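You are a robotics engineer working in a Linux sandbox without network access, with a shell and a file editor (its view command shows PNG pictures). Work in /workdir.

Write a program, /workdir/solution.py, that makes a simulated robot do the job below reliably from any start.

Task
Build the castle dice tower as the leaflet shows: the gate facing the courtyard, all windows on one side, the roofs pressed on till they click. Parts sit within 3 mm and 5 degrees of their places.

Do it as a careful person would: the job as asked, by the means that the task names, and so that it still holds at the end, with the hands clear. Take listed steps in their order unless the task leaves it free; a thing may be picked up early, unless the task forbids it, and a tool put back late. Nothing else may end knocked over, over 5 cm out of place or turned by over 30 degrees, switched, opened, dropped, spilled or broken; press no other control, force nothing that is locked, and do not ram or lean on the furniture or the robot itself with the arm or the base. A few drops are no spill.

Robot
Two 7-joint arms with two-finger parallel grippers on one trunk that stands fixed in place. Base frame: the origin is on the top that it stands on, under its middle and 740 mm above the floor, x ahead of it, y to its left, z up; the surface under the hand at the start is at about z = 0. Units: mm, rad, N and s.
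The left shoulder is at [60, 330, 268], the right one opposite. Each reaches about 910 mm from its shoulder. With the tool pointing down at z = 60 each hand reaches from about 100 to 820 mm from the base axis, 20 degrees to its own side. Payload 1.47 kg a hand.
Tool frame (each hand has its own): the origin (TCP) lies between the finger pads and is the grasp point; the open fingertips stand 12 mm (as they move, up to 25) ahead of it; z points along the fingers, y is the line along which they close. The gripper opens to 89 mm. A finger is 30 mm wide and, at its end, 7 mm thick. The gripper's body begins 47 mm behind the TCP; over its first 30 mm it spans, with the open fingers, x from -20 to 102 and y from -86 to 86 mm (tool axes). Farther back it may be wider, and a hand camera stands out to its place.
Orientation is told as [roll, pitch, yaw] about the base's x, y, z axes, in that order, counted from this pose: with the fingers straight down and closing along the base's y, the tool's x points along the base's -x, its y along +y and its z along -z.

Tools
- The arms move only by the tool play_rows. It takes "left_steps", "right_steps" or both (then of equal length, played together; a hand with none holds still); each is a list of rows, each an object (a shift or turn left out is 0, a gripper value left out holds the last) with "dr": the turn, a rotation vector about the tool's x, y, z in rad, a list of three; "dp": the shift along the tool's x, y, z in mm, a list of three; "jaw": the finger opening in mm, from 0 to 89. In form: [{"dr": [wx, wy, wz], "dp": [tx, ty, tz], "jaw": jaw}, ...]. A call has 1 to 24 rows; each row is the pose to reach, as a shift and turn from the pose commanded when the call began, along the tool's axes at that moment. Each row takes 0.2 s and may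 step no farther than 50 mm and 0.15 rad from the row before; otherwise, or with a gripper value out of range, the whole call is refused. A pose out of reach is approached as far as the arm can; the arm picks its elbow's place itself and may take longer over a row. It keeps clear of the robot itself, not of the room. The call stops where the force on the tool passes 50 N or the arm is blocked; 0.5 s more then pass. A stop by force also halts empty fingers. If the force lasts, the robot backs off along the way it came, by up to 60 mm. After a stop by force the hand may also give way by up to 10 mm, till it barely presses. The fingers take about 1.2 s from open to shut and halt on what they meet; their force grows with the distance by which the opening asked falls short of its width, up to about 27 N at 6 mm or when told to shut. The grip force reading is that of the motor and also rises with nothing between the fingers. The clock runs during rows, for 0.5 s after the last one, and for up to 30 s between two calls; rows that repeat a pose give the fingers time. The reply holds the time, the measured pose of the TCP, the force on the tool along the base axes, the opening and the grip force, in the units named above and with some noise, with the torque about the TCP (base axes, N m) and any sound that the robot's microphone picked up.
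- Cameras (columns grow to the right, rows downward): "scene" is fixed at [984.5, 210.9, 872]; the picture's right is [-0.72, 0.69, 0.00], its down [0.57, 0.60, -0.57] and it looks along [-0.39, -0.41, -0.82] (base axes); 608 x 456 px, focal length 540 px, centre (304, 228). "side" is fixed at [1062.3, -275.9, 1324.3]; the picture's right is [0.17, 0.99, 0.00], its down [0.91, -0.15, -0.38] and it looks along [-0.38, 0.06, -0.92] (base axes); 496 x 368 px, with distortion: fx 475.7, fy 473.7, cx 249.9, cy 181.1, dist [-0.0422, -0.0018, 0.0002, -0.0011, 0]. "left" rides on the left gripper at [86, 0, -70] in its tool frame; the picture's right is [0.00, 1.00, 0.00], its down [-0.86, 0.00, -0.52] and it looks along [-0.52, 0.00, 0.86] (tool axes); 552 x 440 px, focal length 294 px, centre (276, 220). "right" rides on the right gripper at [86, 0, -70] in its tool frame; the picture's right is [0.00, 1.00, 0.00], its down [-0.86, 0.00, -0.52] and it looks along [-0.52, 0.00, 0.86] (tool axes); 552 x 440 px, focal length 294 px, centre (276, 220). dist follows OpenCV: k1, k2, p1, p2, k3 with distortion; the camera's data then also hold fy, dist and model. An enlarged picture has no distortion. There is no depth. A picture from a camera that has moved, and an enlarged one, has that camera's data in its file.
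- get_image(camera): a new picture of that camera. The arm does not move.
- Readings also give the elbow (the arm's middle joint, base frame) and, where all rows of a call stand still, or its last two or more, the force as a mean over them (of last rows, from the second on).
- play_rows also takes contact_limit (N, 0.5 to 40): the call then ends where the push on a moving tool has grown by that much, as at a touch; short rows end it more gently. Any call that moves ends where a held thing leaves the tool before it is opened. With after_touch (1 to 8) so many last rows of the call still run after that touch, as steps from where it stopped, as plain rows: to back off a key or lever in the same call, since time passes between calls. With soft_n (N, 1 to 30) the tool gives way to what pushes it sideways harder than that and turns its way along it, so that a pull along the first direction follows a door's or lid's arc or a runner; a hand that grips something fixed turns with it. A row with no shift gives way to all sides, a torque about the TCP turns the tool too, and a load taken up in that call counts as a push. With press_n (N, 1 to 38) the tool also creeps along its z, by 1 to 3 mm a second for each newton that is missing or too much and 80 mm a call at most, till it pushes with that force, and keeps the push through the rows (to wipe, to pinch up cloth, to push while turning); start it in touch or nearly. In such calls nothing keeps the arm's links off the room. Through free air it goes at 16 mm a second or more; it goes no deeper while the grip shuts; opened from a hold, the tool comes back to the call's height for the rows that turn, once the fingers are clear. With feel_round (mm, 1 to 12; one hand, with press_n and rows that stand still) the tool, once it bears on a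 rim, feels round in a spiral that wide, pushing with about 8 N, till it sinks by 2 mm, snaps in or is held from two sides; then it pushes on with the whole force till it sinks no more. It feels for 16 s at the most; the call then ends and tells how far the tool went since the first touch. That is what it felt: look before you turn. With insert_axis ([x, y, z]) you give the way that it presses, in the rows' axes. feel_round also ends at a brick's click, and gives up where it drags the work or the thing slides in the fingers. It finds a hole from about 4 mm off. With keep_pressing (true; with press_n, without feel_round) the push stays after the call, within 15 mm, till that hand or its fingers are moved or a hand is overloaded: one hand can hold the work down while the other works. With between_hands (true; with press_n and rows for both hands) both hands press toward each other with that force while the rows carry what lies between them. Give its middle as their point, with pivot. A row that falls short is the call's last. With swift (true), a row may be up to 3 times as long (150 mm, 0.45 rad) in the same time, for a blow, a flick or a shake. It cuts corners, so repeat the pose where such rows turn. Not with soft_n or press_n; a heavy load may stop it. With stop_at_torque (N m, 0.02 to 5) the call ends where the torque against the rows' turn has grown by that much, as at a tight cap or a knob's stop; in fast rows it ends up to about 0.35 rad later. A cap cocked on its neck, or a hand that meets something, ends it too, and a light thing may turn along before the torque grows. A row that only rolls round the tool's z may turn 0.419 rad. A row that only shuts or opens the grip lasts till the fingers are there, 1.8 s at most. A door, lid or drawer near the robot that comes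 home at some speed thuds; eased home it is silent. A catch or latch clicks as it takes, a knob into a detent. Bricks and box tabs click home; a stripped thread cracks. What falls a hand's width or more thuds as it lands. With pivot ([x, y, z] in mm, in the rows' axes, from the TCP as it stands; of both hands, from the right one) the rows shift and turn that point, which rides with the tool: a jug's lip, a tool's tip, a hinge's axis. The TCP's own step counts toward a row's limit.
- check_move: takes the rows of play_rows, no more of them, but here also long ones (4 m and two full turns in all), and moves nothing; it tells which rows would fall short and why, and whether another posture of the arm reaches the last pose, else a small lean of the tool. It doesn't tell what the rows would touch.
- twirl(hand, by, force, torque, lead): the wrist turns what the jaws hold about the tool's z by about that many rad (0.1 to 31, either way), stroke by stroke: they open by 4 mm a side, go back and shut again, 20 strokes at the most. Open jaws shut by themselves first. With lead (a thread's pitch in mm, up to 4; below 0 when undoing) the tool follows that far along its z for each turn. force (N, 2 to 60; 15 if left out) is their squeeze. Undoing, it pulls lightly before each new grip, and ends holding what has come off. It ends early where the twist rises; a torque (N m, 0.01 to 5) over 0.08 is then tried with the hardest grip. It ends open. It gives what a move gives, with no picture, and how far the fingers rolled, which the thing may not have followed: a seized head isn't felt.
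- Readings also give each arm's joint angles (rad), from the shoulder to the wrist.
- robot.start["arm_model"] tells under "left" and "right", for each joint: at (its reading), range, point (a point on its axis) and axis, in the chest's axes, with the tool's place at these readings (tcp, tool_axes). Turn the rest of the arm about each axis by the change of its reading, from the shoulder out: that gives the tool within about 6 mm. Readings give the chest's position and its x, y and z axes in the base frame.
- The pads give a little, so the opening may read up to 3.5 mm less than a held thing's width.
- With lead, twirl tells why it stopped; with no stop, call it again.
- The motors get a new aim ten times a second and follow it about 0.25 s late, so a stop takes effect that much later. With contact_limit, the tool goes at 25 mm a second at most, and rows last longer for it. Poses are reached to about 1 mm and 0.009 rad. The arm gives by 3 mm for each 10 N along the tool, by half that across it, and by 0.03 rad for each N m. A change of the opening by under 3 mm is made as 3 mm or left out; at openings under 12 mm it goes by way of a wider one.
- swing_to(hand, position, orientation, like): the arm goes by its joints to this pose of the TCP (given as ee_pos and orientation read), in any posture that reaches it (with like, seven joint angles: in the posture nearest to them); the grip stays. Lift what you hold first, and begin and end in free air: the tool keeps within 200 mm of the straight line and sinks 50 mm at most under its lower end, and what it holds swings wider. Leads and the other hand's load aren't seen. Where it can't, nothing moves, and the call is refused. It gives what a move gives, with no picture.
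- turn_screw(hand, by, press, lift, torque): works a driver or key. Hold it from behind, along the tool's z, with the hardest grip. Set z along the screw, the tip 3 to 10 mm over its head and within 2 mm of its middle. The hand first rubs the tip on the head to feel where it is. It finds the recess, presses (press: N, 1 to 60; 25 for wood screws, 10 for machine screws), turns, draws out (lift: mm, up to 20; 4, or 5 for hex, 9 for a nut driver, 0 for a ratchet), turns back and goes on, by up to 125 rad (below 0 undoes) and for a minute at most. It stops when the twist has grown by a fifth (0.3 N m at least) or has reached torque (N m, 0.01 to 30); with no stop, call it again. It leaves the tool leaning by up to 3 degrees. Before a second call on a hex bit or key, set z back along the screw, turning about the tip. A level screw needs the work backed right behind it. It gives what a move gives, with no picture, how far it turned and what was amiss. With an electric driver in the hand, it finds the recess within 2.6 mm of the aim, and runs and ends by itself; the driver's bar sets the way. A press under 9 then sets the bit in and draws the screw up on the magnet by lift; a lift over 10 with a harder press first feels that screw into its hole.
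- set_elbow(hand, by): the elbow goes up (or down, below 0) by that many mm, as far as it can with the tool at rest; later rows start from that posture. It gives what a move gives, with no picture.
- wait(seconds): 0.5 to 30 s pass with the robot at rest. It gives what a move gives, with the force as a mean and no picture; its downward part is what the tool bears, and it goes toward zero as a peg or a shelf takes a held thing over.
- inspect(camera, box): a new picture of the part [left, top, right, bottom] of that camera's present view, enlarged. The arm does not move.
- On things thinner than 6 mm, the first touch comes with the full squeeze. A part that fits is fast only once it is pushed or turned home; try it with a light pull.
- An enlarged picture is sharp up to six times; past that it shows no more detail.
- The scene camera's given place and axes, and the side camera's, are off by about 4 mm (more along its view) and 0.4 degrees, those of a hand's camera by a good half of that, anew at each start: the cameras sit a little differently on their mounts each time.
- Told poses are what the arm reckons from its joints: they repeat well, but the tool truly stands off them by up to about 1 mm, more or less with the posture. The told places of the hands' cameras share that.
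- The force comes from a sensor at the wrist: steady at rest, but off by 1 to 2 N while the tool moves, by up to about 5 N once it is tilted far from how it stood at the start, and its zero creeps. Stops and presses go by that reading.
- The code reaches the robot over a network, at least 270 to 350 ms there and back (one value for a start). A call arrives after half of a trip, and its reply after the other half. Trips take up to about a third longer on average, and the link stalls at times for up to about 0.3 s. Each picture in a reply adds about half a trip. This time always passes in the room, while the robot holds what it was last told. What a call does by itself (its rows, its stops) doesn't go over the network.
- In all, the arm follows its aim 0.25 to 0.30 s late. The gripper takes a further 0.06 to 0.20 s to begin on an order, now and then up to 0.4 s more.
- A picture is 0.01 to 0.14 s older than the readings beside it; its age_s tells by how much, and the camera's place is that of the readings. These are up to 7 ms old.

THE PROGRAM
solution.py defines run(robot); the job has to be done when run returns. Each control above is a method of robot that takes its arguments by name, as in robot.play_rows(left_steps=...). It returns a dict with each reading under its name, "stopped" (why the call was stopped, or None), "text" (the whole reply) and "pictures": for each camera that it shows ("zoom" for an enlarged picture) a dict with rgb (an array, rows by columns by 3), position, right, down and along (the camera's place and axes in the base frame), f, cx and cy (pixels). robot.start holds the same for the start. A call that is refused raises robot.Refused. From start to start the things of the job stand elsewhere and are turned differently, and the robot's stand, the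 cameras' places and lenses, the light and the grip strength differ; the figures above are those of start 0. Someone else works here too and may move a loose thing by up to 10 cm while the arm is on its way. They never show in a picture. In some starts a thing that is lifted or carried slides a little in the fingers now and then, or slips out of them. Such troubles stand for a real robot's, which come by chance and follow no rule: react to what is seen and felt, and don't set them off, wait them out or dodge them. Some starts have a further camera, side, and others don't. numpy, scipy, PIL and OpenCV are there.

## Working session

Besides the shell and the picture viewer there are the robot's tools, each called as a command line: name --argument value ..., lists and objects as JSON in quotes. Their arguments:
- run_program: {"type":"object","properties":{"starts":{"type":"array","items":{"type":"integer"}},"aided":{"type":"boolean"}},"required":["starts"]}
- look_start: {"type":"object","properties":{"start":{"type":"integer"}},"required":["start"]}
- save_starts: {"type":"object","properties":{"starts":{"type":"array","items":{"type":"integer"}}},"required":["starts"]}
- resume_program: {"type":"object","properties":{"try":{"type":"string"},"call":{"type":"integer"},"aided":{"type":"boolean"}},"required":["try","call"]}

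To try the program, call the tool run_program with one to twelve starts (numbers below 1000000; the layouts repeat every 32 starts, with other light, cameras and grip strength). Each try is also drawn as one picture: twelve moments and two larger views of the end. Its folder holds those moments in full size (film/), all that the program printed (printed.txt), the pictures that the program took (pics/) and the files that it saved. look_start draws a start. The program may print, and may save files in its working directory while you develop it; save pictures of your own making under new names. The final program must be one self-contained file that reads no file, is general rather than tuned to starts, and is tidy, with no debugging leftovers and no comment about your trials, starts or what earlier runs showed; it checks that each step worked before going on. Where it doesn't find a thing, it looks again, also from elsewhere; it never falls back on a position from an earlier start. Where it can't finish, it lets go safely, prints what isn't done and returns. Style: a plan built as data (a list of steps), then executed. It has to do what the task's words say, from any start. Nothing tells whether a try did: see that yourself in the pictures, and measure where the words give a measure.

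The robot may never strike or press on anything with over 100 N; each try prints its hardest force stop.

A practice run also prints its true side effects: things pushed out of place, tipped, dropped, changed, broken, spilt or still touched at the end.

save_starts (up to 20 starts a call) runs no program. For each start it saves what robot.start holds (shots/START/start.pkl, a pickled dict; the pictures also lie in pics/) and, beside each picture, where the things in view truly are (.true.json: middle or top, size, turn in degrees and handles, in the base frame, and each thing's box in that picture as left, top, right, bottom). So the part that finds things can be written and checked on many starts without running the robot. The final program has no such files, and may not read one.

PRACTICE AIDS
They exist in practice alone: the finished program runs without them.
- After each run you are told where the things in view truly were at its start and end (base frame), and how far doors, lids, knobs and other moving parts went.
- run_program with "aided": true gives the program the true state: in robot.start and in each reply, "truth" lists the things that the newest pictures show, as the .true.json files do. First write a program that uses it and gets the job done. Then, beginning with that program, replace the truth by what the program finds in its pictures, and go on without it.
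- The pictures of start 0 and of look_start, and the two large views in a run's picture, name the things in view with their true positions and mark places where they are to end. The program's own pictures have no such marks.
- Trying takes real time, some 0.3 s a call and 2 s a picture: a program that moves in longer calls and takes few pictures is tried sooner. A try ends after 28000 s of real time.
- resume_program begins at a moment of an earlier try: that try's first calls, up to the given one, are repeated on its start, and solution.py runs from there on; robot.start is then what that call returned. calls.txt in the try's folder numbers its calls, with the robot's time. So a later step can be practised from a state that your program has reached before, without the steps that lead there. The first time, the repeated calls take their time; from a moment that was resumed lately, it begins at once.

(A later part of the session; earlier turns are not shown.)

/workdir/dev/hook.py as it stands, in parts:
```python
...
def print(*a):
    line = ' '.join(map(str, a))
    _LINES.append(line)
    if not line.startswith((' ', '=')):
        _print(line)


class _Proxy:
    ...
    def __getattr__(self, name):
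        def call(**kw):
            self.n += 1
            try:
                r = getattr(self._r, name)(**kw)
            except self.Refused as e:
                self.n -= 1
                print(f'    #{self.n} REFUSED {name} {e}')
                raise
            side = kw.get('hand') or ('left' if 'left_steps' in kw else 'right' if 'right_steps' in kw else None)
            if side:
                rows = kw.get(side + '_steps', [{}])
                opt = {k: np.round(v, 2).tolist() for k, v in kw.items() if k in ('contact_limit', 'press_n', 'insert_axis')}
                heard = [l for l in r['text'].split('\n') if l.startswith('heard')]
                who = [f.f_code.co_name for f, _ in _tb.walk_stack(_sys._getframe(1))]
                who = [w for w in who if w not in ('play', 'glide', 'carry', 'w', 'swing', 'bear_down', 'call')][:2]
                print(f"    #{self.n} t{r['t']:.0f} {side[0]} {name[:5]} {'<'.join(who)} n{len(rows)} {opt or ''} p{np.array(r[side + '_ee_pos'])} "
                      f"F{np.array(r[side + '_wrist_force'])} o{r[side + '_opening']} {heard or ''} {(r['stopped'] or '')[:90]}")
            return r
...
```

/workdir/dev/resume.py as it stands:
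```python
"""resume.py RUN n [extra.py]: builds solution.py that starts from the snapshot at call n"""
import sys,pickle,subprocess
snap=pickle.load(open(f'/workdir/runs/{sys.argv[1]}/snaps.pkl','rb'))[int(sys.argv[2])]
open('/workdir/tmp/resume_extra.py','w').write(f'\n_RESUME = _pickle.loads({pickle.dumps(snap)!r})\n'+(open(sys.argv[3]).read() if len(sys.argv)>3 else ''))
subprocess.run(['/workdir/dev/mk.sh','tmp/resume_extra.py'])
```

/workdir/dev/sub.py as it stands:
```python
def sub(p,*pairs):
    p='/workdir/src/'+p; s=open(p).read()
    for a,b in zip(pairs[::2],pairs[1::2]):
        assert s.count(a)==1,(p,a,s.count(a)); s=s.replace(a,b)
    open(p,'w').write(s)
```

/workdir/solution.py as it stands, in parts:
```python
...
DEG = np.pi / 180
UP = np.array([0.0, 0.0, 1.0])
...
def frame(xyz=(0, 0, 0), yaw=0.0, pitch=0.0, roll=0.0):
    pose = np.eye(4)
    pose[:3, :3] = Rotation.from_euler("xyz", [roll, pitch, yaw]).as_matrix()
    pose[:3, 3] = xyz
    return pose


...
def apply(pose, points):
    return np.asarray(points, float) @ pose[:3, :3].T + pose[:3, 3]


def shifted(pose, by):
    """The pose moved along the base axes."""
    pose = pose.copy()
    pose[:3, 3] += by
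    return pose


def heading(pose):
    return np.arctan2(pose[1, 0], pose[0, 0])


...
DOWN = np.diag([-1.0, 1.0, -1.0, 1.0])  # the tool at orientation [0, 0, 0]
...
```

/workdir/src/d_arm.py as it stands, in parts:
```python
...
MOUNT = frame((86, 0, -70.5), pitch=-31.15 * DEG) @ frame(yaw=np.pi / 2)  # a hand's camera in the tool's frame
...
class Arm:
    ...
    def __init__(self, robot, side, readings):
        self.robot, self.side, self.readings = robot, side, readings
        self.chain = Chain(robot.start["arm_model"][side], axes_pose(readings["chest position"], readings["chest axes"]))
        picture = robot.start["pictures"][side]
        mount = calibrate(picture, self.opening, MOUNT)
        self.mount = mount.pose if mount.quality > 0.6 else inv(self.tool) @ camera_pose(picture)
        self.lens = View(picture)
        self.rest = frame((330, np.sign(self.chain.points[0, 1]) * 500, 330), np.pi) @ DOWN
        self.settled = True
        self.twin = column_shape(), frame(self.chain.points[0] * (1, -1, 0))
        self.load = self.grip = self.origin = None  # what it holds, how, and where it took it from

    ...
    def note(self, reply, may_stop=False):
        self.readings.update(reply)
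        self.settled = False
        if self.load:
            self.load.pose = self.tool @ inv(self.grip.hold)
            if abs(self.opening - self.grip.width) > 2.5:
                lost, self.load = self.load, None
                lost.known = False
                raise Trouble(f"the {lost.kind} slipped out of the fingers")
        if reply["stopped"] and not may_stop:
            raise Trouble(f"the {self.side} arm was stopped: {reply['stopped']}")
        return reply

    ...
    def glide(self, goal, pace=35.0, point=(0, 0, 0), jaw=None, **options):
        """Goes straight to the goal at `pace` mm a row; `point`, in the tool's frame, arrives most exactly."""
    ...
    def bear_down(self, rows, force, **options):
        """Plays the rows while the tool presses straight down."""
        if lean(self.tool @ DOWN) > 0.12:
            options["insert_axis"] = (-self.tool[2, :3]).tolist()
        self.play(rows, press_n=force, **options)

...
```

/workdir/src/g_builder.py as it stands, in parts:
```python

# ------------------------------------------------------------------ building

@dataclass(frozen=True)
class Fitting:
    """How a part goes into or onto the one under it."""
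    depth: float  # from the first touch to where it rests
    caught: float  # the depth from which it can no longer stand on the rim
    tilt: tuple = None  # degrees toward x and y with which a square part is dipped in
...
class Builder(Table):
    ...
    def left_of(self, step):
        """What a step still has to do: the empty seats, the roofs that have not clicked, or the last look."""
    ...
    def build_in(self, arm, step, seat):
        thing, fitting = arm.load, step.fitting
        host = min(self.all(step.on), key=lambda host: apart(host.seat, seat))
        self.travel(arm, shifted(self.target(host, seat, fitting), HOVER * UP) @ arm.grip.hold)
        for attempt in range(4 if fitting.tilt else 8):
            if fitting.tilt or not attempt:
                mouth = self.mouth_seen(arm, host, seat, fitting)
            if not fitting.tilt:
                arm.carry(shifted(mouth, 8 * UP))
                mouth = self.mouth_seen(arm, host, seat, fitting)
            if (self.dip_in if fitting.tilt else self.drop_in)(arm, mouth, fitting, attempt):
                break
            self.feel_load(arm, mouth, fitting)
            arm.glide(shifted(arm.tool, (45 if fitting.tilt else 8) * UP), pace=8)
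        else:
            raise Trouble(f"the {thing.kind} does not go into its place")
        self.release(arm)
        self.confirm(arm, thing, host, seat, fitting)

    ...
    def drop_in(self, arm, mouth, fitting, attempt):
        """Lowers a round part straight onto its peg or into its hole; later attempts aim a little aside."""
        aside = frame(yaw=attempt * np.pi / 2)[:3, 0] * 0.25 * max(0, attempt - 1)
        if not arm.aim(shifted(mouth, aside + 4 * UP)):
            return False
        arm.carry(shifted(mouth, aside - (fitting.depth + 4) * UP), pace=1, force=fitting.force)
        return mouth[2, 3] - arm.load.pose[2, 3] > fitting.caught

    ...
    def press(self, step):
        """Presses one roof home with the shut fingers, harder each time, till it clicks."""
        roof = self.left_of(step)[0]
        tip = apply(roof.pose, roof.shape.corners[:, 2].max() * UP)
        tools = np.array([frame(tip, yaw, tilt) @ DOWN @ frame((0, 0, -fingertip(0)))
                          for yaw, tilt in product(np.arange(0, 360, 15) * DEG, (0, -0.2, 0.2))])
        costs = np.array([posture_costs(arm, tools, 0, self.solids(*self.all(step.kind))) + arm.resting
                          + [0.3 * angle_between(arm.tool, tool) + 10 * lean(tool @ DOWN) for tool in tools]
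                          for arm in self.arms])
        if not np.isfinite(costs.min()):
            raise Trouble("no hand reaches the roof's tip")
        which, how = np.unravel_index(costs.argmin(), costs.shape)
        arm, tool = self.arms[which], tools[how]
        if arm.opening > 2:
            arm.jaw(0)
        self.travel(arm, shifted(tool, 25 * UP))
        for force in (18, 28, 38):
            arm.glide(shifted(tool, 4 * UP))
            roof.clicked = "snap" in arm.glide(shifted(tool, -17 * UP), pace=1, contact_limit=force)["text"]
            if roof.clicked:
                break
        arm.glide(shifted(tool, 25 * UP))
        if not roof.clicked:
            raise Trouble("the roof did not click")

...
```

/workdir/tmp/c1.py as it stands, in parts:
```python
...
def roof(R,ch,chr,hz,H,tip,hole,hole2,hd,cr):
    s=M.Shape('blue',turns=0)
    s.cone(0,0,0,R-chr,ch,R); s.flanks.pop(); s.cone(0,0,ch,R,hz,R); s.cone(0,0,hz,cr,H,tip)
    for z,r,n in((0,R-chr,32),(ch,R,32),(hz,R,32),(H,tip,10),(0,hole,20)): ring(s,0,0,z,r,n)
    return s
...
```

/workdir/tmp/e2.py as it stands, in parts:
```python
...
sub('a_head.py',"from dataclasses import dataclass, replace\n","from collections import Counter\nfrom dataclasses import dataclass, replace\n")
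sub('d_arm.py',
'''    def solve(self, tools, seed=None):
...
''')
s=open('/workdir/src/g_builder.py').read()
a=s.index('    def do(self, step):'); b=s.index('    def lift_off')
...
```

```bash
cd /workdir && cut -c1-220 runs/015_start0/dev.txt | head -330
```

```text
   snapshot 253
== roof  right c3.4 tilt 42>75 w21 from [507.2   57.82  16.74] h112.5 l116.8 to [ 527.23 -241.21  181.13] h-54.2 l0.1 (9s)
    #254 t490 r play_ jaw<approach n1  p[ 546.9 -266.7  229.3] F[0.1 0.2 0.4] o33.1  
    #255 t492 r play_ move<travel n3  p[ 546.5 -266.9  259.3] F[0.3 0.2 0.4] o33.1  
    #256 t496 r swing move<travel n1  p[513.6  41.5  86.7] F[ 0.3  0.1 -0.3] o33.1  
    #258 look 0 sight
      sight roof q0.94 d[ 1.01 -1.44 -1.24] r[-0.1  -0.19 -0.04]
      seen roof [505.27  58.71  16.4 ] h112.6 l116.6
    #259 t499 r play_ take<fetch n3  p[512.7  43.   71.8] F[0.1 0.1 0.3] o33.1  
    #260 t503 r play_ take<fetch n12 {'contact_limit': 5} p[511.9  42.5  33.9] F[0.3 0.2 0.4] o33.1  
    #261 t504 r play_ jaw<take n1  p[511.7  42.6  33. ] F[1.  0.3 1. ] o20.5  
    #262 t506 r play_ take<fetch n4  p[510.6  42.4  88.6] F[0.3 0.1 0.3] o20.5  
    #263 t510 r swing move<travel n1  p[ 514.9 -223.1  304.3] F[ 1.2 -0.3  1.7] o20.5  
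    #264 t511 r play_ move<travel n4  p[ 514.5 -221.7  244.4] F[ 1.3 -0.3  1.7] o20.5  
    #266 look 1 mouth_seen
      measure_load roof q0.87 d[ 0.15 -0.08 -0.11] r[-0.16 -0.19  0.04]
      holds d[ 0.15 -0.08 -0.11] r[-0.16 -0.19  0.04] in tool [ 2.01 -0.09 24.1 ]
      follow crown q0.64 d[ 1.5  -1.44  0.42] r[ 0.    0.   -3.18]
    #267 t516 r play_ build_in<fetch n11 {'contact_limit': 4.0} p[ 514.8 -220.4  202. ] F[ 1.4 -0.6  1.7] o20.5  
    #269 look 2 mouth_seen
      measure_load roof q0.86 d[ 0.12 -0.01  0.06] r[-0.05 -0.    0.02]
      holds d[ 0.12 -0.01  0.06] r[-0.05 -0.    0.02] in tool [ 1.92 -0.09 24.2 ]
      follow crown q0.89 d[-2.87  1.99  0.2 ] r[0.   0.   3.18]
    #270 t520 r play_ aim<drop_in n3 {'contact_limit': 4.0} p[ 516.2 -223.9  199.2] F[ 1.3 -0.1  1.3] o20.5  
         rel d[0.82 0.2  4.54] r[ 0.14 -0.02  0.03]
    #271 t522 r play_ aim<drop_in n3 {'contact_limit': 4.0} p[ 515.5 -222.9  198.3] F[ 1.4 -0.2  1.5] o20.5  
         rel d[-0.4   0.22  3.64] r[ 0.14 -0.02  0.03]
    #272 t525 r play_ drop_in<build_in n15 {'contact_limit': 6} p[ 515.7 -223.   189.6] F[ 1.3 -0.3  3. ] o20.5  stopped in row 13 (right hand): the force on the tool changed by as much as was asked; the
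         rel d[-0.16  0.08 -4.94] r[ 0.29 -0.31 -0.62]
   in roof attempt 0 True d[-0.16  0.08 -4.94] r[ 0.29 -0.31 -0.62]
    #273 t526 r play_ jaw<release n1  p[ 515.7 -223.1  189.5] F[ 1.3 -0.2  1.8] o29.2  
    #274 t528 r play_ release<build_in n4  p[ 515.8 -223.4  244. ] F[ 1.3 -0.2  1.8] o29.2  
    #276 look 3 confirm
      follow crown q0.64 d[ 0.09 -0.09 -0.02] r[-0.   -0.   -0.05]
      confirm roof q0.87 d[-0.28  0.25 -0.27] r[-0.04 -0.36  0.9 ]
   snapshot 276
== roof  right c5.7 tilt 19>97 w21 from [532.38  98.59  16.54] h153.1 l116.8 to [ 520.18 -284.64  181.12] h35.8 l0.1 (6s)
    #277 t538 r play_ move<travel n4  p[ 516.7 -223.4  304.8] F[ 1.2 -0.4  1.4] o29.2  
    #278 t541 r swing move<travel n1  p[542.5  93.5  90.3] F[0.5 0.1 0.3] o29.2  
    #280 look 4 sight
      sight roof q0.91 d[ 0.68 -0.02 -1.52] r[ 0.37 -0.18  0.21]
      seen roof [530.89  99.32  16.61] h152.6 l116.6
    #281 t544 r play_ take<fetch n3  p[541.   94.6  75.6] F[0.2 0.2 0. ] o33.1  
    #282 t548 r play_ take<fetch n13 {'contact_limit': 5} p[540.3  93.9  35.3] F[ 0.2 -0.2  0.6] o33.1  
    #283 t550 r play_ jaw<take n1  p[540.4  93.9  35.6] F[0.1 0.  0.8] o20.5  
    #284 t551 r play_ take<fetch n4  p[540.6  94.3  90.3] F[0.  0.  0.2] o20.5  
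    #284 REFUSED swing_to it found no way there; nothing moved
    #285 t553 r play_ move<travel n3  p[541.   94.4 120.2] F[0.2 0.2 0.2] o20.5  
    #285 REFUSED swing_to it found no way there; nothing moved
    #286 t555 r play_ move<travel n3  p[540.4  94.4 149.8] F[0.1 0.  0.2] o20.5  
    #286 REFUSED swing_to it found no way there; nothing moved
    #287 t557 r play_ move<travel n4  p[541.1  94.2 189.8] F[0.4 0.1 0.2] o20.5  
    #287 REFUSED swing_to it found no way there; nothing moved
    #288 t559 r play_ move<travel n4  p[540.9  94.5 239.6] F[0.1 0.  0.1] o20.5  
    #288 REFUSED swing_to it found no way there; nothing moved
    #288 REFUSED swing_to it found no way there; nothing moved
    #288 REFUSED swing_to it found no way there; nothing moved
    #289 t564 r swing move<travel n1  p[487.8 -41.4 369.6] F[0.8 0.  0.5] o20.5  
    #290 t566 r swing move<travel n1  p[ 503.8 -298.8  298. ] F[1.5 0.3 1.4] o20.5  
    #291 t568 r play_ move<travel n4  p[ 504.7 -297.3  237. ] F[1.5 0.3 1.5] o20.5  
    #293 look 5 mouth_seen
      measure_load roof q0.81 d[ 0.41 -0.05 -0.05] r[-0.94 -0.12 -0.1 ]
      holds d[ 0.41 -0.05 -0.05] r[-0.94 -0.12 -0.1 ] in tool [ 4.15 -0.05 21.94]
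      follow crown q0.90 d[ 0.08 -1.48  0.32] r[-0.   -0.    0.11]
    #294 t573 r play_ build_in<fetch n11 {'contact_limit': 4.0} p[ 504.6 -296.7  196. ] F[1.4 0.4 1.5] o20.5  
    #296 look 6 mouth_seen
      measure_load roof q0.72 d[-0.01  0.   -0.03] r[-0.02 -0.04 -0.  ]
      wide q0.62 d[-0.01 -0.01 -0.02] r[-0.04 -0.04 -0.  ]
      holds d[-0.01  0.   -0.03] r[-0.02 -0.04 -0.  ] in tool [ 4.17 -0.05 21.92]
      follow crown q0.89 d[ 0.1   0.14 -0.18] r[-0. -0. -0.]
    #297 t577 r play_ aim<drop_in n3 {'contact_limit': 4.0} p[ 503.9 -297.2  192. ] F[1.2 0.4 1.2] o20.5  
         rel d[-0.46 -0.16  4.1 ] r[-0.03 -0.3  -0.11]
    #298 t580 r play_ drop_in<build_in n16 {'contact_limit': 6} p[ 504.6 -296.5  187.1] F[1.  0.6 2. ] o20.5  stopped in row 10 (right hand): the force on the tool changed by as much as was asked; the
         rel d[ 0.53 -0.01 -0.64] r[-0.13 -0.72 -0.12]
   in roof attempt 0 False d[ 0.53 -0.01 -0.64] r[-0.13 -0.72 -0.12]
    #299 t582 r play_ build_in<fetch n4  p[ 504.5 -296.6  194.9] F[1.1 0.6 1.3] o20.5  
    #300 t583 r play_ build_in<fetch n3 {'contact_limit': 4.0} p[ 504.6 -296.5  195.7] F[1.  0.5 1.3] o20.5  
    #302 look 7 mouth_seen
      measure_load roof q0.76 d[-0.09 -0.01 -0.15] r[ 0.02 -0.02  0.01]
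      wide q0.66 d[-0.11 -0.01 -0.18] r[ 0.02 -0.01  0.01]
      holds d[-0.09 -0.01 -0.15] r[ 0.02 -0.02  0.01] in tool [ 4.31 -0.07 21.81]
      follow crown q0.90 d[-0.15 -0.24  0.04] r[-0.   -0.    0.02]
    #303 t588 r play_ aim<drop_in n3 {'contact_limit': 4.0} p[ 503.9 -297.1  192.7] F[1.4 0.4 1.2] o20.5  
         rel d[-0.78 -0.13  4.38] r[ 0.19  0.29 -0.09]
    #304 t589 r play_ aim<drop_in n3 {'contact_limit': 4.0} p[ 504.7 -296.6  191.6] F[1.4 0.2 1.4] o20.5  
         rel d[ 0.18 -0.19  3.45] r[ 0.28 -0.16 -0.08]
    #305 t592 r play_ drop_in<build_in n15 {'contact_limit': 6} p[ 504.6 -296.7  187.1] F[1.  0.3 1.8] o20.5  stopped in row 10 (right hand): the force on the tool changed by as much as was asked; the
         rel d[ 0.05 -0.2  -0.86] r[-0.32 -0.64 -0.01]
   in roof attempt 1 False d[ 0.05 -0.2  -0.86] r[-0.32 -0.64 -0.01]
    #306 t594 r play_ build_in<fetch n4  p[ 504.5 -296.8  195. ] F[1.4 0.4 1.3] o20.5  
    #307 t595 r play_ build_in<fetch n3 {'contact_limit': 4.0} p[ 504.6 -296.9  195.8] F[1.4 0.4 1.2] o20.5  
    #309 look 8 mouth_seen
      measure_load roof q0.71 d[0.1  0.01 0.16] r[-0.02 -0.    0.  ]
      wide q0.61 d[0.13 0.   0.2 ] r[-0.02 -0.01  0.  ]
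      holds d[0.1  0.01 0.16] r[-0.02 -0.    0.  ] in tool [ 4.16 -0.06 21.94]
      follow crown q0.87 d[-0.1   0.48  0.05] r[-0.   -0.   -0.06]
    #310 t599 r play_ aim<drop_in n3 {'contact_limit': 4.0} p[ 503.6 -297.2  191.5] F[1.2 0.1 1.2] o20.5  
         rel d[-0.69  0.34  3.59] r[ 0.15 -0.47 -0.09]
    #311 t600 r play_ aim<drop_in n3 {'contact_limit': 4.0} p[ 504.7 -296.6  192.8] F[1.5 0.2 1.2] o20.5  
         rel d[0.54 0.22 4.62] r[-0.02  0.2   0.02]
    #312 t602 r play_ aim<drop_in n3 {'contact_limit': 4.0} p[ 503.7 -297.3  191.5] F[1.5 0.2 1.2] o20.5  
         rel d[-0.67  0.19  3.52] r[ 0.11 -0.3  -0.09]
    #313 t605 r play_ drop_in<build_in n15 {'contact_limit': 6} p[ 504.5 -296.9  187. ] F[1.2 0.5 1.5] o20.5  stopped in row 10 (right hand): the force on the tool changed by as much as was asked; the
         rel d[ 0.2   0.11 -1.08] r[-0.07 -0.03  0.07]
   in roof attempt 2 False d[ 0.2   0.11 -1.08] r[-0.07 -0.03  0.07]
    #314 t606 r play_ build_in<fetch n4  p[ 504.3 -296.8  195. ] F[1.3 0.3 1.1] o20.5  
    #315 t608 r play_ build_in<fetch n3 {'contact_limit': 4.0} p[ 504.2 -297.   195.8] F[1.6 0.3 1. ] o20.5  
    #317 look 9 mouth_seen
      measure_load roof q0.74 d[-0.01 -0.01 -0.02] r[ 0.   -0.02  0.  ]
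      wide q0.64 d[-0.01 -0.01 -0.02] r[ 0.   -0.01  0.  ]
      holds d[-0.01 -0.01 -0.02] r[ 0.   -0.02  0.  ] in tool [ 4.18 -0.06 21.92]
      follow crown q0.90 d[ 0.01  0.02 -0.12] r[-0.   -0.   -0.04]
    #318 t612 r play_ aim<drop_in n3 {'contact_limit': 4.0} p[ 504.2 -298.   191.4] F[1.3 0.3 1.1] o20.5  
         rel d[-0.66 -0.55  3.63] r[-0.17 -0.58  0.29]
    #319 t616 r play_ drop_in<build_in n15 {'contact_limit': 6} p[ 504.7 -297.8  183.2] F[0.9 0.5 2.3] o20.5  stopped in row 14 (right hand): the force on the tool changed by as much as was asked; the
         rel d[-0.15 -0.67 -4.76] r[-0.5  -0.09  0.34]
   in roof attempt 3 True d[-0.15 -0.67 -4.76] r[-0.5  -0.09  0.34]
    #320 t617 r play_ jaw<release n1  p[ 504.7 -297.8  183.2] F[1.7 0.5 1.3] o29.2  
    #321 t619 r play_ release<build_in n4  p[ 504.6 -297.8  239. ] F[1.5 0.3 1.2] o29.2  
    #323 look 10 confirm
      follow crown q0.85 d[ 0.52 -0.14  0.24] r[-0.   -0.    0.47]
      confirm roof q0.95 d[-0.07 -0.25 -0.11] r[-0.1  -0.14  1.49]
   snapshot 323
== roof  right c0.6 tilt 0>0 w21 from [533.06 169.17   3.51] h-0.5 l0.2 to [ 563.61 -291.7   181.01] h5.8 l0.1 (0s)
    #324 t624 r play_ move<travel n7  p[ 505.6 -298.1  389.2] F[1.7 0.4 1.4] o29.2  
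    #325 t627 r swing move<travel n1  p[533.  169.4  85.4] F[0.2 0.1 0.3] o29.2  
    #327 look 11 sight
      sight roof q0.89 d[-1.16  0.42  0.68] r[-0.29 -0.13  0.99]
      seen roof [531.9  169.6    4.19] h0.5 l0.2
    #328 t631 r play_ take<fetch n3  p[532.4 169.3  71.2] F[0.2 0.  0. ] o33.1  
    #329 t634 r play_ take<fetch n13 {'contact_limit': 5} p[531.3 169.8  31.6] F[-0.1  0.2  0. ] o33.1  
    #330 t636 r play_ jaw<take n1  p[531.3 169.7  31.5] F[ 0.2  0.3 -0.2] o20.5  
    #331 t638 r play_ take<fetch n4  p[531.  169.5  86.5] F[0.5 0.3 0. ] o20.5  
    #332 t640 r swing move<travel n1  p[ 565.6 -291.1  264.2] F[0.  0.3 0. ] o20.5  
    #334 look 12 mouth_seen
      measure_load roof q0.83 d[ 0.02  0.02 -0.26] r[-0.07 -0.17 -0.01]
      holds d[ 0.02  0.02 -0.26] r[-0.07 -0.17 -0.01] in tool [ 0.27 -0.02 27.56]
      follow crown q0.91 d[ 0.54  0.98 -1.19] r[-0.   -0.   -0.09]
    #335 t645 r play_ build_in<fetch n11 {'contact_limit': 4.0} p[ 564.3 -290.4  221. ] F[0.  0.3 0.3] o20.5  
    #337 look 13 mouth_seen
      measure_load roof q0.77 d[-0.12 -0.03  0.03] r[0.24 1.21 0.04]
      wide q0.69 d[-0.13 -0.04  0.06] r[0.23 1.46 0.04]
      holds d[-0.12 -0.03  0.03] r[0.24 1.21 0.04] in tool [ 0.15  0.02 27.54]
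      follow crown q0.90 d[ 0.21 -0.01 -0.35] r[ 0.   -0.    0.08]
    #338 t649 r play_ aim<drop_in n3 {'contact_limit': 4.0} p[ 564.5 -292.3  217.3] F[ 0.2  0.1 -0.2] o20.5  
         rel d[ 0.16 -0.92  4.52] r[0.24 0.14 0.05]
    #339 t650 r play_ aim<drop_in n3 {'contact_limit': 4.0} p[ 564.5 -290.8  216.2] F[0.3 0.3 0.1] o20.5  
         rel d[0.31 0.57 3.42] r[0.24 0.14 0.05]
    #340 t652 r play_ aim<drop_in n3 {'contact_limit': 4.0} p[ 564.5 -290.7  217.3] F[ 0.2  0.  -0.1] o20.5  
         rel d[0.46 0.48 4.53] r[-0.16 -0.14  0.1 ]
    #341 t656 r play_ drop_in<build_in n16 {'contact_limit': 6} p[ 564.2 -290.8  208.5] F[0.7 0.2 5.6] o20.5  
         rel d[ 0.12  0.13 -4.27] r[-0.73 -0.09  0.09]
   in roof attempt 0 True d[ 0.12  0.13 -4.27] r[-0.73 -0.09  0.09]
    #342 t658 r play_ jaw<release n1  p[ 564.  -290.8  208.6] F[0.2 0.2 0. ] o29.2  
    #343 t660 r play_ release<build_in n4  p[ 563.9 -290.9  259.1] F[0.2 0.2 0.2] o29.2  
    #345 look 14 confirm
      follow crown q0.94 d[ 0.16 -0.03  0.18] r[-0.   -0.   -0.29]
      confirm roof q0.80 d[0.38 0.27 1.11] r[0.03 0.07 1.81]
   snapshot 345
== roof  right c0.3 tilt 0>0 w21 from [533.5    4.07   3.72] h0.0 l0.0 to [ 570.66 -248.27  181.02] h170.8 l0.1 (0s)
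    #346 t663 r play_ move<travel n3  p[ 563.5 -291.9  289.7] F[0.2 0.6 0.3] o29.2  
    #347 t665 r swing move<travel n1  p[533.    4.8  85.2] F[0.1 0.3 0. ] o29.2  
    #349 look 15 sight
      sight roof q0.87 d[-1.4   0.52  0.25] r[-0.19  0.1   0.02]
      search roof 1s 0.87@532,5 0.31@538,9L 0.22@533,4 0.22@535,11L 0.19@539,6L 0.14@536,-2L
      seen roof [532.1    4.59   3.97] h0.0 l0.2
    #350 t669 r play_ take<fetch n3  p[532.2   5.5  71. ] F[0.4 0.4 0.3] o33.1  
    #351 t673 r play_ take<fetch n12 {'contact_limit': 5} p[531.8   5.1  30.4] F[0.2 0.3 0.2] o33.1  
    #352 t674 r play_ jaw<take n1  p[531.8   5.1  30.5] F[0.1 0.4 0.3] o20.9  
    #353 t676 r play_ take<fetch n4  p[531.9   6.   85.2] F[0.4 0.5 0.1] o20.9  
    #354 t678 r swing move<travel n1  p[ 571.5 -248.3  262.1] F[-0.2  0.4  0.1] o20.9  
    #356 look 16 mouth_seen
      measure_load roof q0.72 d[ 0.45 -0.08 -0.12] r[ 0.5  -1.06 -0.06]
      wide q0.64 d[ 1.06 -0.02 -0.62] r[ 0.2  -2.29 -0.02]
      holds d[ 0.45 -0.08 -0.12] r[ 0.5  -1.06 -0.06] in tool [-0.36 -0.08 26.65]
      follow crown q0.90 d[ 0.14  0.27 -0.04] r[ 0.   -0.    0.04]
    #357 t683 r play_ build_in<fetch n11 {'contact_limit': 4.0} p[ 570.9 -247.7  220.1] F[0.  0.2 0.5] o20.9  
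    #359 look 17 mouth_seen
      measure_load roof q0.67 d[-0.38  0.12  0.52] r[0.41 0.11 0.03]
      wide q0.58 d[-0.41  0.12  0.49] r[0.49 0.55 0.05]
      holds d[-0.38  0.12  0.52] r[0.41 0.11 0.03] in tool [ 0.02  0.04 26.14]
      follow crown q0.79 d[-0.01 -0.39 -0.06] r[ 0.   -0.   -0.14]
    #360 t687 r play_ aim<drop_in n3 {'contact_limit': 4.0} p[ 571.2 -247.9  214.9] F[0.2 0.7 0.2] o20.9  
         rel d[-0.41 -0.01  3.44] r[ 0.35 -0.11  0.24]
    #361 t691 r play_ drop_in<build_in n15 {'contact_limit': 6} p[ 571.3 -247.7  207.6] F[-0.5  0.3  1.7] o20.9  stopped in row 14 (right hand): the force on the tool changed by as much as was asked; the
         rel d[-0.66 -0.12 -3.86] r[0.58 0.29 0.35]
   in roof attempt 0 True d[-0.66 -0.12 -3.86] r[0.58 0.29 0.35]
    #362 t692 r play_ jaw<release n1  p[ 571.3 -247.7  207.4] F[-0.1  0.4  0.4] o28.8  
    #363 t694 r play_ release<build_in n4  p[ 570.9 -247.7  262.3] F[0.  0.3 0.1] o28.8  
    #365 look 18 confirm
      follow crown q0.95 d[ 0.14  0.02 -0.06] r[-0.   -0.    0.61]
      confirm roof q0.89 d[-0.83  0.01  1.26] r[0.11 0.03 0.7 ]
   snapshot 365
    #366 t698 r play_ jaw<press n1  p[ 570.9 -247.7  262.1] F[0.  0.3 0. ] o0.0  
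    #367 t699 r swing move<travel n1  p[ 529.1 -241.2  256.6] F[-0.2  0.4  0.5] o0.0  
    #368 t700 r play_ press<attempt n3  p[ 528.8 -240.7  235.8] F[0.1 0.4 0.4] o0.0  
    #369 t705 r play_ press<attempt n23 {'contact_limit': 18} p[ 531.1 -240.5  231.6] F[0.1 0.5 3. ] o0.0  stopped in row 20 (right hand): the force on the tool changed by as much as was asked; the
    #370 t707 r play_ press<attempt n3  p[ 527.1 -242.   233.8] F[-0.2  0.3  0.3] o0.0  
    #371 t712 r play_ press<attempt n22 {'contact_limit': 28} p[ 531.6 -240.1  230.6] F[-5.5  0.8 22.5] o0.0  
    #372 t714 r play_ press<attempt n3  p[ 528.3 -241.5  229.9] F[-2.   1.8 14.6] o0.0 ['heard: snap'] 
    #373 t718 r play_ press<attempt n18 {'contact_limit': 38} p[ 532.3 -240.6  229.8] F[-8.7  1.4 37. ] o0.0  
    #374 t719 r play_ press<attempt n3  p[ 525.7 -243.8  231.9] F[-0.4  0.4  0.1] o0.0  
press: the roof did not click
    #375 t721 r play_ lift_off<let_go n4  p[ 525.6 -244.1  287.3] F[-0.1  0.4  0.2] o0.0  
    #376 t723 r swing move<travel n1  p[ 610.7 -188.8  285.1] F[-0.3  0.3  0.2] o0.0  
    #377 t725 r play_ jaw<hover_over n1  p[ 610.7 -189.   285.1] F[-0.2  0.5  0.1] o88.9  
    #379 look 19 check
      follow courtyard q0.90 d[-0.67 -0.62  0.01] r[0.   0.   0.21]
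      is_gone roof q0.87 d[-1.05 -0.15 -0.92] r[-0.01  0.04  0.  ]
      is_gone roof q0.82 d[-0.09 -0.27  1.86] r[-0.02 -0.03 -0.  ]
      is_gone roof q0.91 d[-1.13  0.99 -0.92] r[0.04 0.03 0.  ]
      is_gone long rampart q0.97 d[ 0.42 -0.62  0.26] r[ 0.02 -0.05 -0.55]
      is_gone long rampart q0.90 d[-0.29  0.13  0.48] r[-0.    0.03 -0.17]
      is_gone pillar q0.91 d[ 0.16 -0.28 -0.01] r[ 0.01  0.01 -1.57]
      is_gone pillar q0.80 d[ 0.25 -0.06 -0.03] r[-0.03 -0.05 -1.17]
   snapshot 379
    #380 t730 r play_ jaw<press n1  p[ 610.7 -188.9  285. ] F[-0.4  0.4  0.2] o0.0  
    #381 t731 r swing move<travel n1  p[ 529.4 -242.7  257.1] F[-0.1  0.3  0.2] o0.0  
    #382 t733 r play_ press<attempt n3  p[ 530.7 -241.7  235.7] F[0.  0.4 0. ] o0.0  
    #383 t738 r play_ press<attempt n24 {'contact_limit': 18} p[ 531.4 -241.6  230.5] F[-1.   0.4  2.2] o0.0  stopped in row 20 (right hand): the force on the tool changed by as much as was asked; the
    #384 t739 r play_ press<attempt n3  p[ 528.1 -243.   234.8] F[-0.2  0.7  0.3] o0.0  
    #385 t745 r play_ press<attempt n23 {'contact_limit': 28} p[ 532.1 -240.4  230.3] F[-5.6  1.1 22.3] o0.0  
    #386 t746 r play_ press<attempt n3  p[ 529.5 -242.3  230.1] F[-0.2  2.5 12.9] o0.0  
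    #387 t750 r play_ press<attempt n17 {'contact_limit': 38} p[ 531.8 -241.4  229.8] F[-8.6  1.4 35.6] o0.0  
    #388 t752 r play_ press<attempt n3  p[ 525.5 -243.8  232.5] F[0.  0.2 0.3] o0.0  
press: the roof did not click
    #389 t754 r play_ lift_off<let_go n4  p[ 524.7 -244.4  288. ] F[-0.3  0.5  0.1] o0.0  
    #390 t755 r swing move<travel n1  p[ 611.6 -189.8  285.5] F[-0.2  0.4  0.2] o0.0  
    #391 t757 r play_ jaw<hover_over n1  p[ 610.9 -190.   284.8] F[-0.1  0.3  0.3] o88.9  
    #393 look 20 check
      follow courtyard q0.90 d[-0.06 -0.02 -0.05] r[0.  0.  0.1]
      is_gone roof q0.91 d[-1.46  0.15 -0.9 ] r[-0.01  0.04 -0.  ]
      is_gone roof q0.86 d[ 0.14 -0.61  1.87] r[-0.   -0.01 -0.  ]
      is_gone roof q0.87 d[-0.93  1.36 -0.84] r[ 0.02  0.03 -0.  ]
      is_gone long rampart q0.97 d[ 0.4  -0.55  0.16] r[ 0.02 -0.04 -0.58]
      is_gone long rampart q0.89 d[-0.3   0.09  0.36] r[-0.01  0.05 -0.19]
      is_gone pillar q0.91 d[ 0.18 -0.27 -0.06] r[ 0.01  0.01 -1.5 ]
      is_gone pillar q0.79 d[ 0.26 -0.04 -0.05] r[-0.04 -0.05 -1.07]
   snapshot 393
    #394 t762 r play_ jaw<press n1  p[ 610.9 -190.   284.7] F[-0.1  0.3  0.3] o0.0  
    #395 t763 r swing move<travel n1  p[ 529.9 -242.7  257. ] F[0.4 0.4 0.5] o0.0  
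    #396 t765 r play_ press<attempt n3  p[ 529.5 -242.5  235.3] F[0.  0.4 0.3] o0.0  
    #397 t770 r play_ press<attempt n23 {'contact_limit': 18} p[ 530.9 -241.3  230.6] F[-0.5  0.3  1.6] o0.0  stopped in row 19 (right hand): the force on the tool changed by as much as was asked; the
    #398 t771 r play_ press<attempt n3  p[ 529.  -243.9  234.7] F[0.  0.4 0.2] o0.0  
    #399 t777 r play_ press<attempt n23 {'contact_limit': 28} p[ 531.9 -240.4  230.2] F[-5.5  0.9 22.8] o0.0  
    #400 t778 r play_ press<attempt n3  p[ 530.  -242.5  230.1] F[-0.8  0.4 13.2] o0.0  
    #401 t782 r play_ press<attempt n17 {'contact_limit': 38} p[ 532.2 -240.7  229.6] F[-8.   1.2 35.7] o0.0  
    #402 t784 r play_ press<attempt n3  p[ 525.7 -245.9  233.1] F[0.  0.6 0.1] o0.0  
press: the roof did not click
    #403 t785 r play_ lift_off<let_go n4  p[ 526.7 -245.3  288. ] F[0.  0.6 0.3] o0.0  
    #404 t787 r swing move<travel n1  p[ 610.7 -190.   285. ] F[0.  0.7 0.1] o0.0  
    #405 t789 r play_ jaw<hover_over n1  p[ 610.8 -189.8  284.6] F[0.  0.5 0.2] o88.6  
    #407 look 21 check
      follow courtyard q0.94 d[ 0.54 -0.33 -0.07] r[0.   0.   0.05]
      is_gone roof q0.88 d[-1.12 -1.05 -1.  ] r[-0.01  0.05 -0.  ]
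      is_gone roof q0.87 d[0.96 0.42 1.86] r[-0.01 -0.02 -0.  ]
      is_gone roof q0.89 d[-2.34  1.21 -0.87] r[ 0.03  0.03 -0.  ]
      is_gone long rampart q0.96 d[ 0.34 -0.49  0.01] r[ 0.02 -0.04 -0.53]
      is_gone long rampart q0.91 d[-0.26  0.15  0.51] r[-0.01  0.04 -0.18]
      is_gone pillar q0.91 d[ 0.1  -0.28  0.02] r[ 0.01  0.02 -1.93]
      is_gone pillar q0.81 d[ 0.32 -0.01  0.  ] r[-0.04 -0.04 -1.09]
   snapshot 407
    #408 t794 r play_ jaw<press n1  p[ 610.8 -189.7  285.1] F[-0.1  0.7  0.4] o0.0  
    #409 t795 r swing move<travel n1  p[ 530.1 -241.9  256.7] F[-0.1  0.6  0. ] o0.0  
    #410 t797 r play_ press<attempt n3  p[ 529.7 -241.8  235.3] F[0.1 0.6 0.4] o0.0  
    #411 t802 r play_ press<attempt n24 {'contact_limit': 18} p[ 532.2 -241.2  230.6] F[-0.7  0.4  1. ] o0.0  stopped in row 20 (right hand): the force on the tool changed by as much as was asked; the
    #412 t803 r play_ press<attempt n3  p[ 529.5 -241.9  235. ] F[-0.3  0.5  0.3] o0.0  
    #413 t809 r play_ press<attempt n23 {'contact_limit': 28} p[ 532.4 -240.4  230.3] F[-5.9  0.6 22.9] o0.0  
    #414 t810 r play_ press<attempt n3  p[ 530.4 -241.7  230. ] F[-2.5  2.  14.9] o0.0  
    #415 t815 r play_ press<attempt n17 {'contact_limit': 38} p[ 533.  -240.6  230.2] F[-8.9  1.7 36.9] o0.0  
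    #416 t816 r play_ press<attempt n3  p[ 526.9 -244.8  231.6] F[-0.4  0.6  0.6] o0.0  
press: the roof did not click
    #417 t818 r play_ lift_off<let_go n4  p[ 526.5 -244.8  287.2] F[-0.1  0.5  0.2] o0.0  
    #418 t819 r swing move<travel n1  p[ 611.5 -189.3  284.5] F[-0.4  0.2  0.1] o0.0  
    #419 t822 r play_ jaw<hover_over n1  p[ 611.4 -189.4  284.7] F[-0.5  0.3  0.1] o88.9  
    #421 look 22 check
      follow courtyard q0.90 d[-0.6 -0.1  0. ] r[0.   0.   0.05]
      is_gone roof q0.89 d[-1.04  0.3  -0.97] r[-0.01  0.05  0.  ]
      is_gone roof q0.88 d[-0.2  -0.42  1.61] r[-0.04 -0.05 -0.  ]
      is_gone roof q0.92 d[-0.62  1.05 -0.71] r[ 0.04  0.03 -0.  ]
      is_gone long rampart q0.96 d[ 0.45 -0.64  0.27] r[ 0.02 -0.05 -0.58]
      is_gone long rampart q0.92 d[-0.31  0.15  0.44] r[-0.01  0.05 -0.22]
      is_gone pillar q0.92 d[ 0.23 -0.33 -0.03] r[ 0.01 -0.01 -1.5 ]
      is_gone pillar q0.79 d[ 0.24  0.01 -0.04] r[-0.04 -0.06 -1.29]
   snapshot 421
    #422 t826 r play_ jaw<press n1  p[ 611.4 -189.4  284.6] F[-0.3  0.5 -0.1] o0.0  
    #423 t828 r swing move<travel n1  p[ 530.4 -242.4  256.3] F[-0.1  0.6  0. ] o0.0  
    #424 t829 r play_ press<attempt n3  p[ 530.1 -243.1  236.2] F[0.1 0.7 0.2] o0.0  
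    #425 t834 r play_ press<attempt n24 {'contact_limit': 18} p[ 530.8 -240.9  230.7] F[0.2 0.9 0.8] o0.0  stopped in row 20 (right hand): the force on the tool changed by as much as was asked; the
    #426 t836 r play_ press<attempt n3  p[ 529.4 -242.9  234.8] F[0.1 0.7 0. ] o0.0  
    #427 t841 r play_ press<attempt n23 {'contact_limit': 28} p[ 532.8 -240.8  230.3] F[-5.8  1.2 22.5] o0.0  
    #428 t842 r play_ press<attempt n3  p[ 529.8 -242.8  230. ] F[-1.1  2.4 14.4] o0.0  
    #429 t847 r play_ press<attempt n18 {'contact_limit': 38} p[ 532.9 -241.3  229.9] F[-8.9  1.7 37. ] o0.0  
    #430 t848 r play_ press<attempt n3  p[ 526.8 -244.5  232. ] F[0.1 0.8 0. ] o0.0  
press: the roof did not click
    #431 t850 r play_ lift_off<let_go n4  p[ 526.4 -244.5  287.2] F[0.1 0.7 0.3] o0.0  
    #432 t852 r swing move<travel n1  p[ 611.5 -189.7  285. ] F[0.2 0.6 0. ] o0.0  
    #433 t854 r play_ jaw<hover_over n1  p[ 611.1 -190.   284.8] F[0.2 0.6 0.1] o88.9  
    #435 look 23 check
      follow courtyard q0.91 d[ 0.34 -0.78 -0.09] r[0.   0.   0.02]
      is_gone roof q0.87 d[-0.94 -0.19 -0.94] r[-0.01  0.05  0.  ]
      is_gone roof q0.83 d[-0.29 -0.23  1.97] r[-0.01 -0.02  0.  ]
      is_gone roof q0.89 d[-1.15  0.65 -0.89] r[0.05 0.02 0.  ]
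      is_gone long rampart q0.98 d[ 0.4  -0.58  0.21] r[ 0.02 -0.05 -0.52]
      is_gone long rampart q0.92 d[-0.26  0.1   0.43] r[-0.01  0.04 -0.18]
      is_gone pillar q0.91 d[ 0.13 -0.35  0.06] r[ 0.   0.  -1.9]
      is_gone pillar q0.82 d[ 0.2  -0.11 -0.15] r[-0.03  0.02 -0.72]
   snapshot 435
    #436 t859 r play_ jaw<press n1  p[ 611.2 -190.   284.7] F[0.  0.8 0.1] o0.0  
    #437 t860 r swing move<travel n1  p[ 530.9 -242.4  256.7] F[-0.2  0.7  0.4] o0.0  
    #438 t862 r play_ press<attempt n3  p[ 531.3 -241.8  235.1] F[0.1 0.5 0.2] o0.0  
    #439 t867 r play_ press<attempt n22 {'contact_limit': 18} p[ 531.8 -241.5  230.6] F[-0.6  0.7  1.9] o0.0  stopped in row 19 (right hand): the force on the tool changed by as much as was asked; the
    #440 t868 r play_ press<attempt n3  p[ 530.5 -242.4  235.1] F[ 0.2  0.7 -0.1] o0.0  
    #441 t874 r play_ press<attempt n23 {'contact_limit': 28} p[ 533.5 -241.2  230.1] F[-5.6  1.1 23. ] o0.0  
    #442 t875 r play_ press<attempt n3  p[ 531.2 -241.9  230. ] F[-1.2  1.  13.4] o0.0  
    #443 t879 r play_ press<attempt n17 {'contact_limit': 38} p[ 533.  -240.7  229.7] F[-8.1  1.5 34.8] o0.0  
    #444 t881 r play_ press<attempt n3  p[ 527.3 -244.1  232.7] F[0.2 0.7 0.7] o0.0  
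press: the roof did not click
    #445 t883 r play_ lift_off<let_go n4  p[ 527.3 -244.   288.1] F[-0.2  0.4  0.1] o0.0  
    #446 t884 r swing move<travel n1  p[ 612.7 -189.7  284.6] F[0.  0.7 0.1] o0.0  
    #447 t886 r play_ jaw<hover_over n1  p[ 612.6 -189.9  285.1] F[-0.1  0.5 -0.1] o88.9  
    #449 look 24 check
      follow courtyard q0.92 d[0.3  0.13 0.01] r[0.   0.   0.04]
      is_gone roof q0.87 d[-1.26 -0.38 -0.83] r[ 0.    0.06 -0.  ]
      is_gone roof q0.86 d[ 0.51 -0.2   1.95] r[-0. -0. -0.]
      is_gone roof q0.90 d[-1.52  1.25 -0.78] r[ 0.04  0.03 -0.  ]
      is_gone long rampart q0.97 d[ 0.37 -0.45  0.05] r[ 0.02 -0.04 -0.53]
      is_gone long rampart q0.94 d[-0.13  0.05  0.22] r[-0.02 -0.02 -0.14]
      is_gone pillar q0.92 d[ 0.16 -0.21 -0.03] r[ 0.01 -0.   -1.71]
      is_gone pillar q0.80 d[ 0.3  -0.01  0.  ] r[-0.04 -0.05 -1.22]
```

View /workdir/runs/015_start0/film.png

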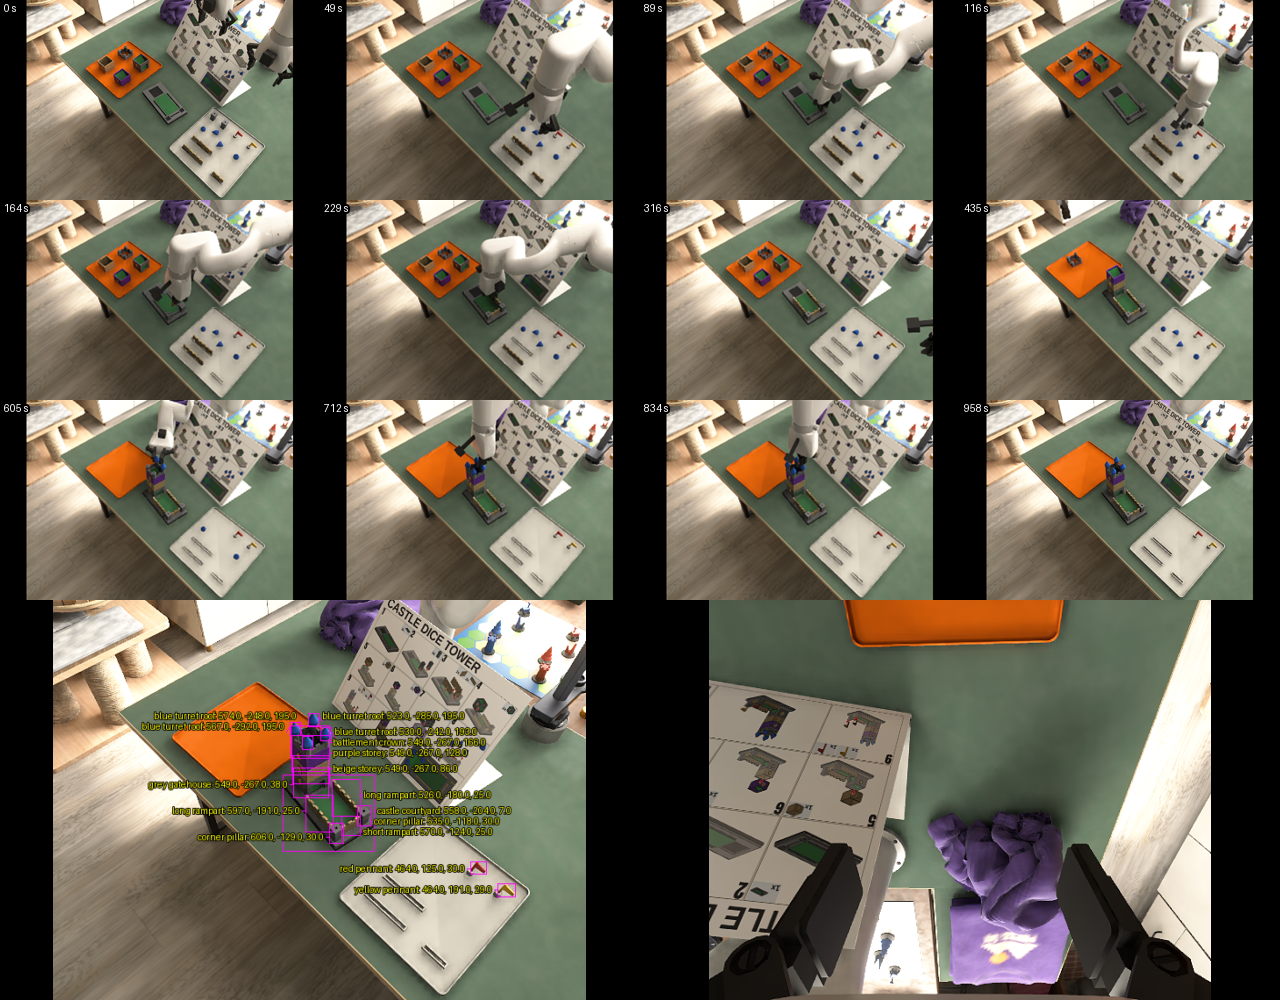

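```bash
cd /workdir && cat dev/sub.py; sed -n 360,376p runs/015_start0/calls.txt | cut -c1-250; cat > tmp/e.py <<'EOF'
import sys; sys.path.insert(0,'dev')
from sub import sub
sub('d_arm.py','''        self.settled = True
        self.twin''','''        self.settled = True
        self.clicks = 0  # how many were heard during its moves
        self.twin''',
'''        self.settled = False
        if self.load:''','''        self.settled = False
        self.clicks += "snap" in reply["text"]
        if self.load:''')
sub('g_builder.py','''        for force in (18, 28, 38):
            arm.glide(shifted(tool, 4 * UP))
            roof.clicked = "snap" in arm.glide(shifted(tool, -17 * UP), pace=1, contact_limit=force)["text"]
            if roof.clicked:
                break
        arm.glide(shifted(tool, 25 * UP))
''','''        clicks = arm.clicks
        for force in (12, 16, 20, 25, 30, 36):
            arm.glide(shifted(tool, 4 * UP))
            if not arm.glide(shifted(tool, -8 * UP), pace=1, contact_limit=3)["stopped"]:
                break
            arm.bear_down([{}] * 6, force, **({"soft_n": 2} if len(self.left_of(step)) % 2 else {}))
            arm.glide(shifted(arm.tool, 15 * UP))
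            roof.clicked = arm.clicks > clicks
            if roof.clicked:
                break
''',
'''        aside = frame(yaw=attempt * np.pi / 2)[:3, 0] * 0.25 * max(0, attempt - 1)
''','''        away = heading(arm.tool @ arm.mount @ frame(pitch=-np.pi / 2))
        aside = apply(frame(yaw=away), (*ASIDES[attempt], 0))
''',
'''        for attempt in range(4 if fitting.tilt else 8):''','''        for attempt in range(4 if fitting.tilt else len(ASIDES)):''',
'''# ------------------------------------------------------------------ building

''','''# ------------------------------------------------------------------ building

# where to aim a round part, in turn: along and across the camera's view
ASIDES = [(0, 0), (0, 0), (1, 0), (-1, 0), (0, 1), (0, -1), (2, 0), (-2, 0), (1.3, 1.3), (-1.3, -1.3)]


''')
EOF
python tmp/e.py; sed -i "s/if k in ('contact_limit', 'press_n', 'insert_axis')/if k in ('contact_limit', 'press_n', 'insert_axis', 'soft_n')/" dev/hook.py; python dev/resume.py 015_start0 365; python - <<'EOF'
import sys; sys.path.insert(0,'/workdir')
from solution import *
print((DOWN@MOUNT)[:3,2], heading(DOWN@MOUNT@frame(pitch=-np.pi/2))/DEG)
EOF
```

```text
def sub(p,*pairs):
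    p='/workdir/src/'+p; s=open(p).read()
    for a,b in zip(pairs[::2],pairs[1::2]):
        assert s.count(a)==1,(p,a,s.count(a)); s=s.replace(a,b)
    open(p,'w').write(s)
360 687.3 s play_rows
361 691.0 s play_rows
362 692.2 s play_rows
363 693.9 s play_rows
364 695.3 s wait
365 695.6 s inspect
366 697.8 s play_rows
367 699.0 s swing_to
368 700.4 s play_rows
369 705.3 s play_rows
370 706.7 s play_rows
371 712.0 s play_rows
372 713.5 s play_rows
373 718.0 s play_rows
374 719.4 s play_rows
375 721.1 s play_rows
376 722.7 s swing_to
[ 0.52  0.   -0.86] 2.4594435745020887e-14
```

resume_program --try "015_start0" --call 365

```text
start 0: the program ran to its end; ended at 900 s after 113 calls; force stops 0; side effects: none; picture: runs/016_start0/film.png
truly, at the start (base frame, mm): castle courtyard middle [556.0, -203.0, 7.0], turned 81.0 degrees; grey gatehouse middle [491.0, -430.0, 34.0], turned 92.0 degrees; beige storey middle [614.0, -546.0, 28.0], turned 92.0 degrees; purple storey middle [611.0, -426.0, 28.0], turned 92.0 degrees; battlement crown middle [494.0, -550.0, 24.0], turned 92.0 degrees; long rampart middle [650.0, 50.0, 21.0], turned 90.0 degrees; long rampart middle [595.0, 50.0, 21.0], turned 90.0 degrees; short rampart middle [650.0, 170.0, 21.0], turned 180.0 degrees; corner pillar middle [465.0, 0.0, 26.0], turned 90.0 degrees; red pennant middle [465.0, 125.0, 30.0], turned 90.0 degrees; corner pillar middle [465.0, 55.0, 26.0], turned 90.0 degrees; yellow pennant middle [465.0, 190.0, 30.0], turned 90.0 degrees; blue turret roof middle [533.0, 5.0, 17.0], turned 90.0 degrees; blue turret roof middle [511.0, 48.0, 11.0], turned -99.0 degrees; blue turret roof middle [542.0, 94.0, 11.0], turned -59.0 degrees; blue turret roof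 middle [533.0, 170.0, 17.0], turned 90.0 degrees
truly, at the end (base frame, mm): castle courtyard middle [556.0, -203.0, 7.0], turned 81.0 degrees; grey gatehouse middle [546.0, -266.0, 38.0], turned 81.0 degrees; beige storey middle [547.0, -266.0, 86.0], turned 81.0 degrees; purple storey middle [547.0, -266.0, 128.0], turned 82.0 degrees; battlement crown middle [547.0, -266.0, 166.0], turned -9.0 degrees; long rampart middle [595.0, -190.0, 25.0], turned 81.0 degrees; long rampart middle [524.0, -179.0, 25.0], turned 81.0 degrees; short rampart middle [569.0, -123.0, 25.0], turned -99.0 degrees; corner pillar middle [534.0, -118.0, 30.0], turned 81.0 degrees; red pennant middle [606.0, -119.0, 64.0], turned 81.0 degrees; corner pillar middle [604.0, -129.0, 30.0], turned 172.0 degrees; yellow pennant middle [535.0, -107.0, 64.0], turned 81.0 degrees; blue turret roof middle [572.0, -248.0, 193.0], turned 35.0 degrees; blue turret roof middle [528.0, -241.0, 193.0], turned 140.0 degrees; blue turret roof middle [522.0, -285.0, 193.0], turned -128.0 degrees; blue turret roof middle [565.0, -291.0, 193.0], turned 22.0 degrees
fetch: the yellow pennant is not where it was
The castle is built.
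```

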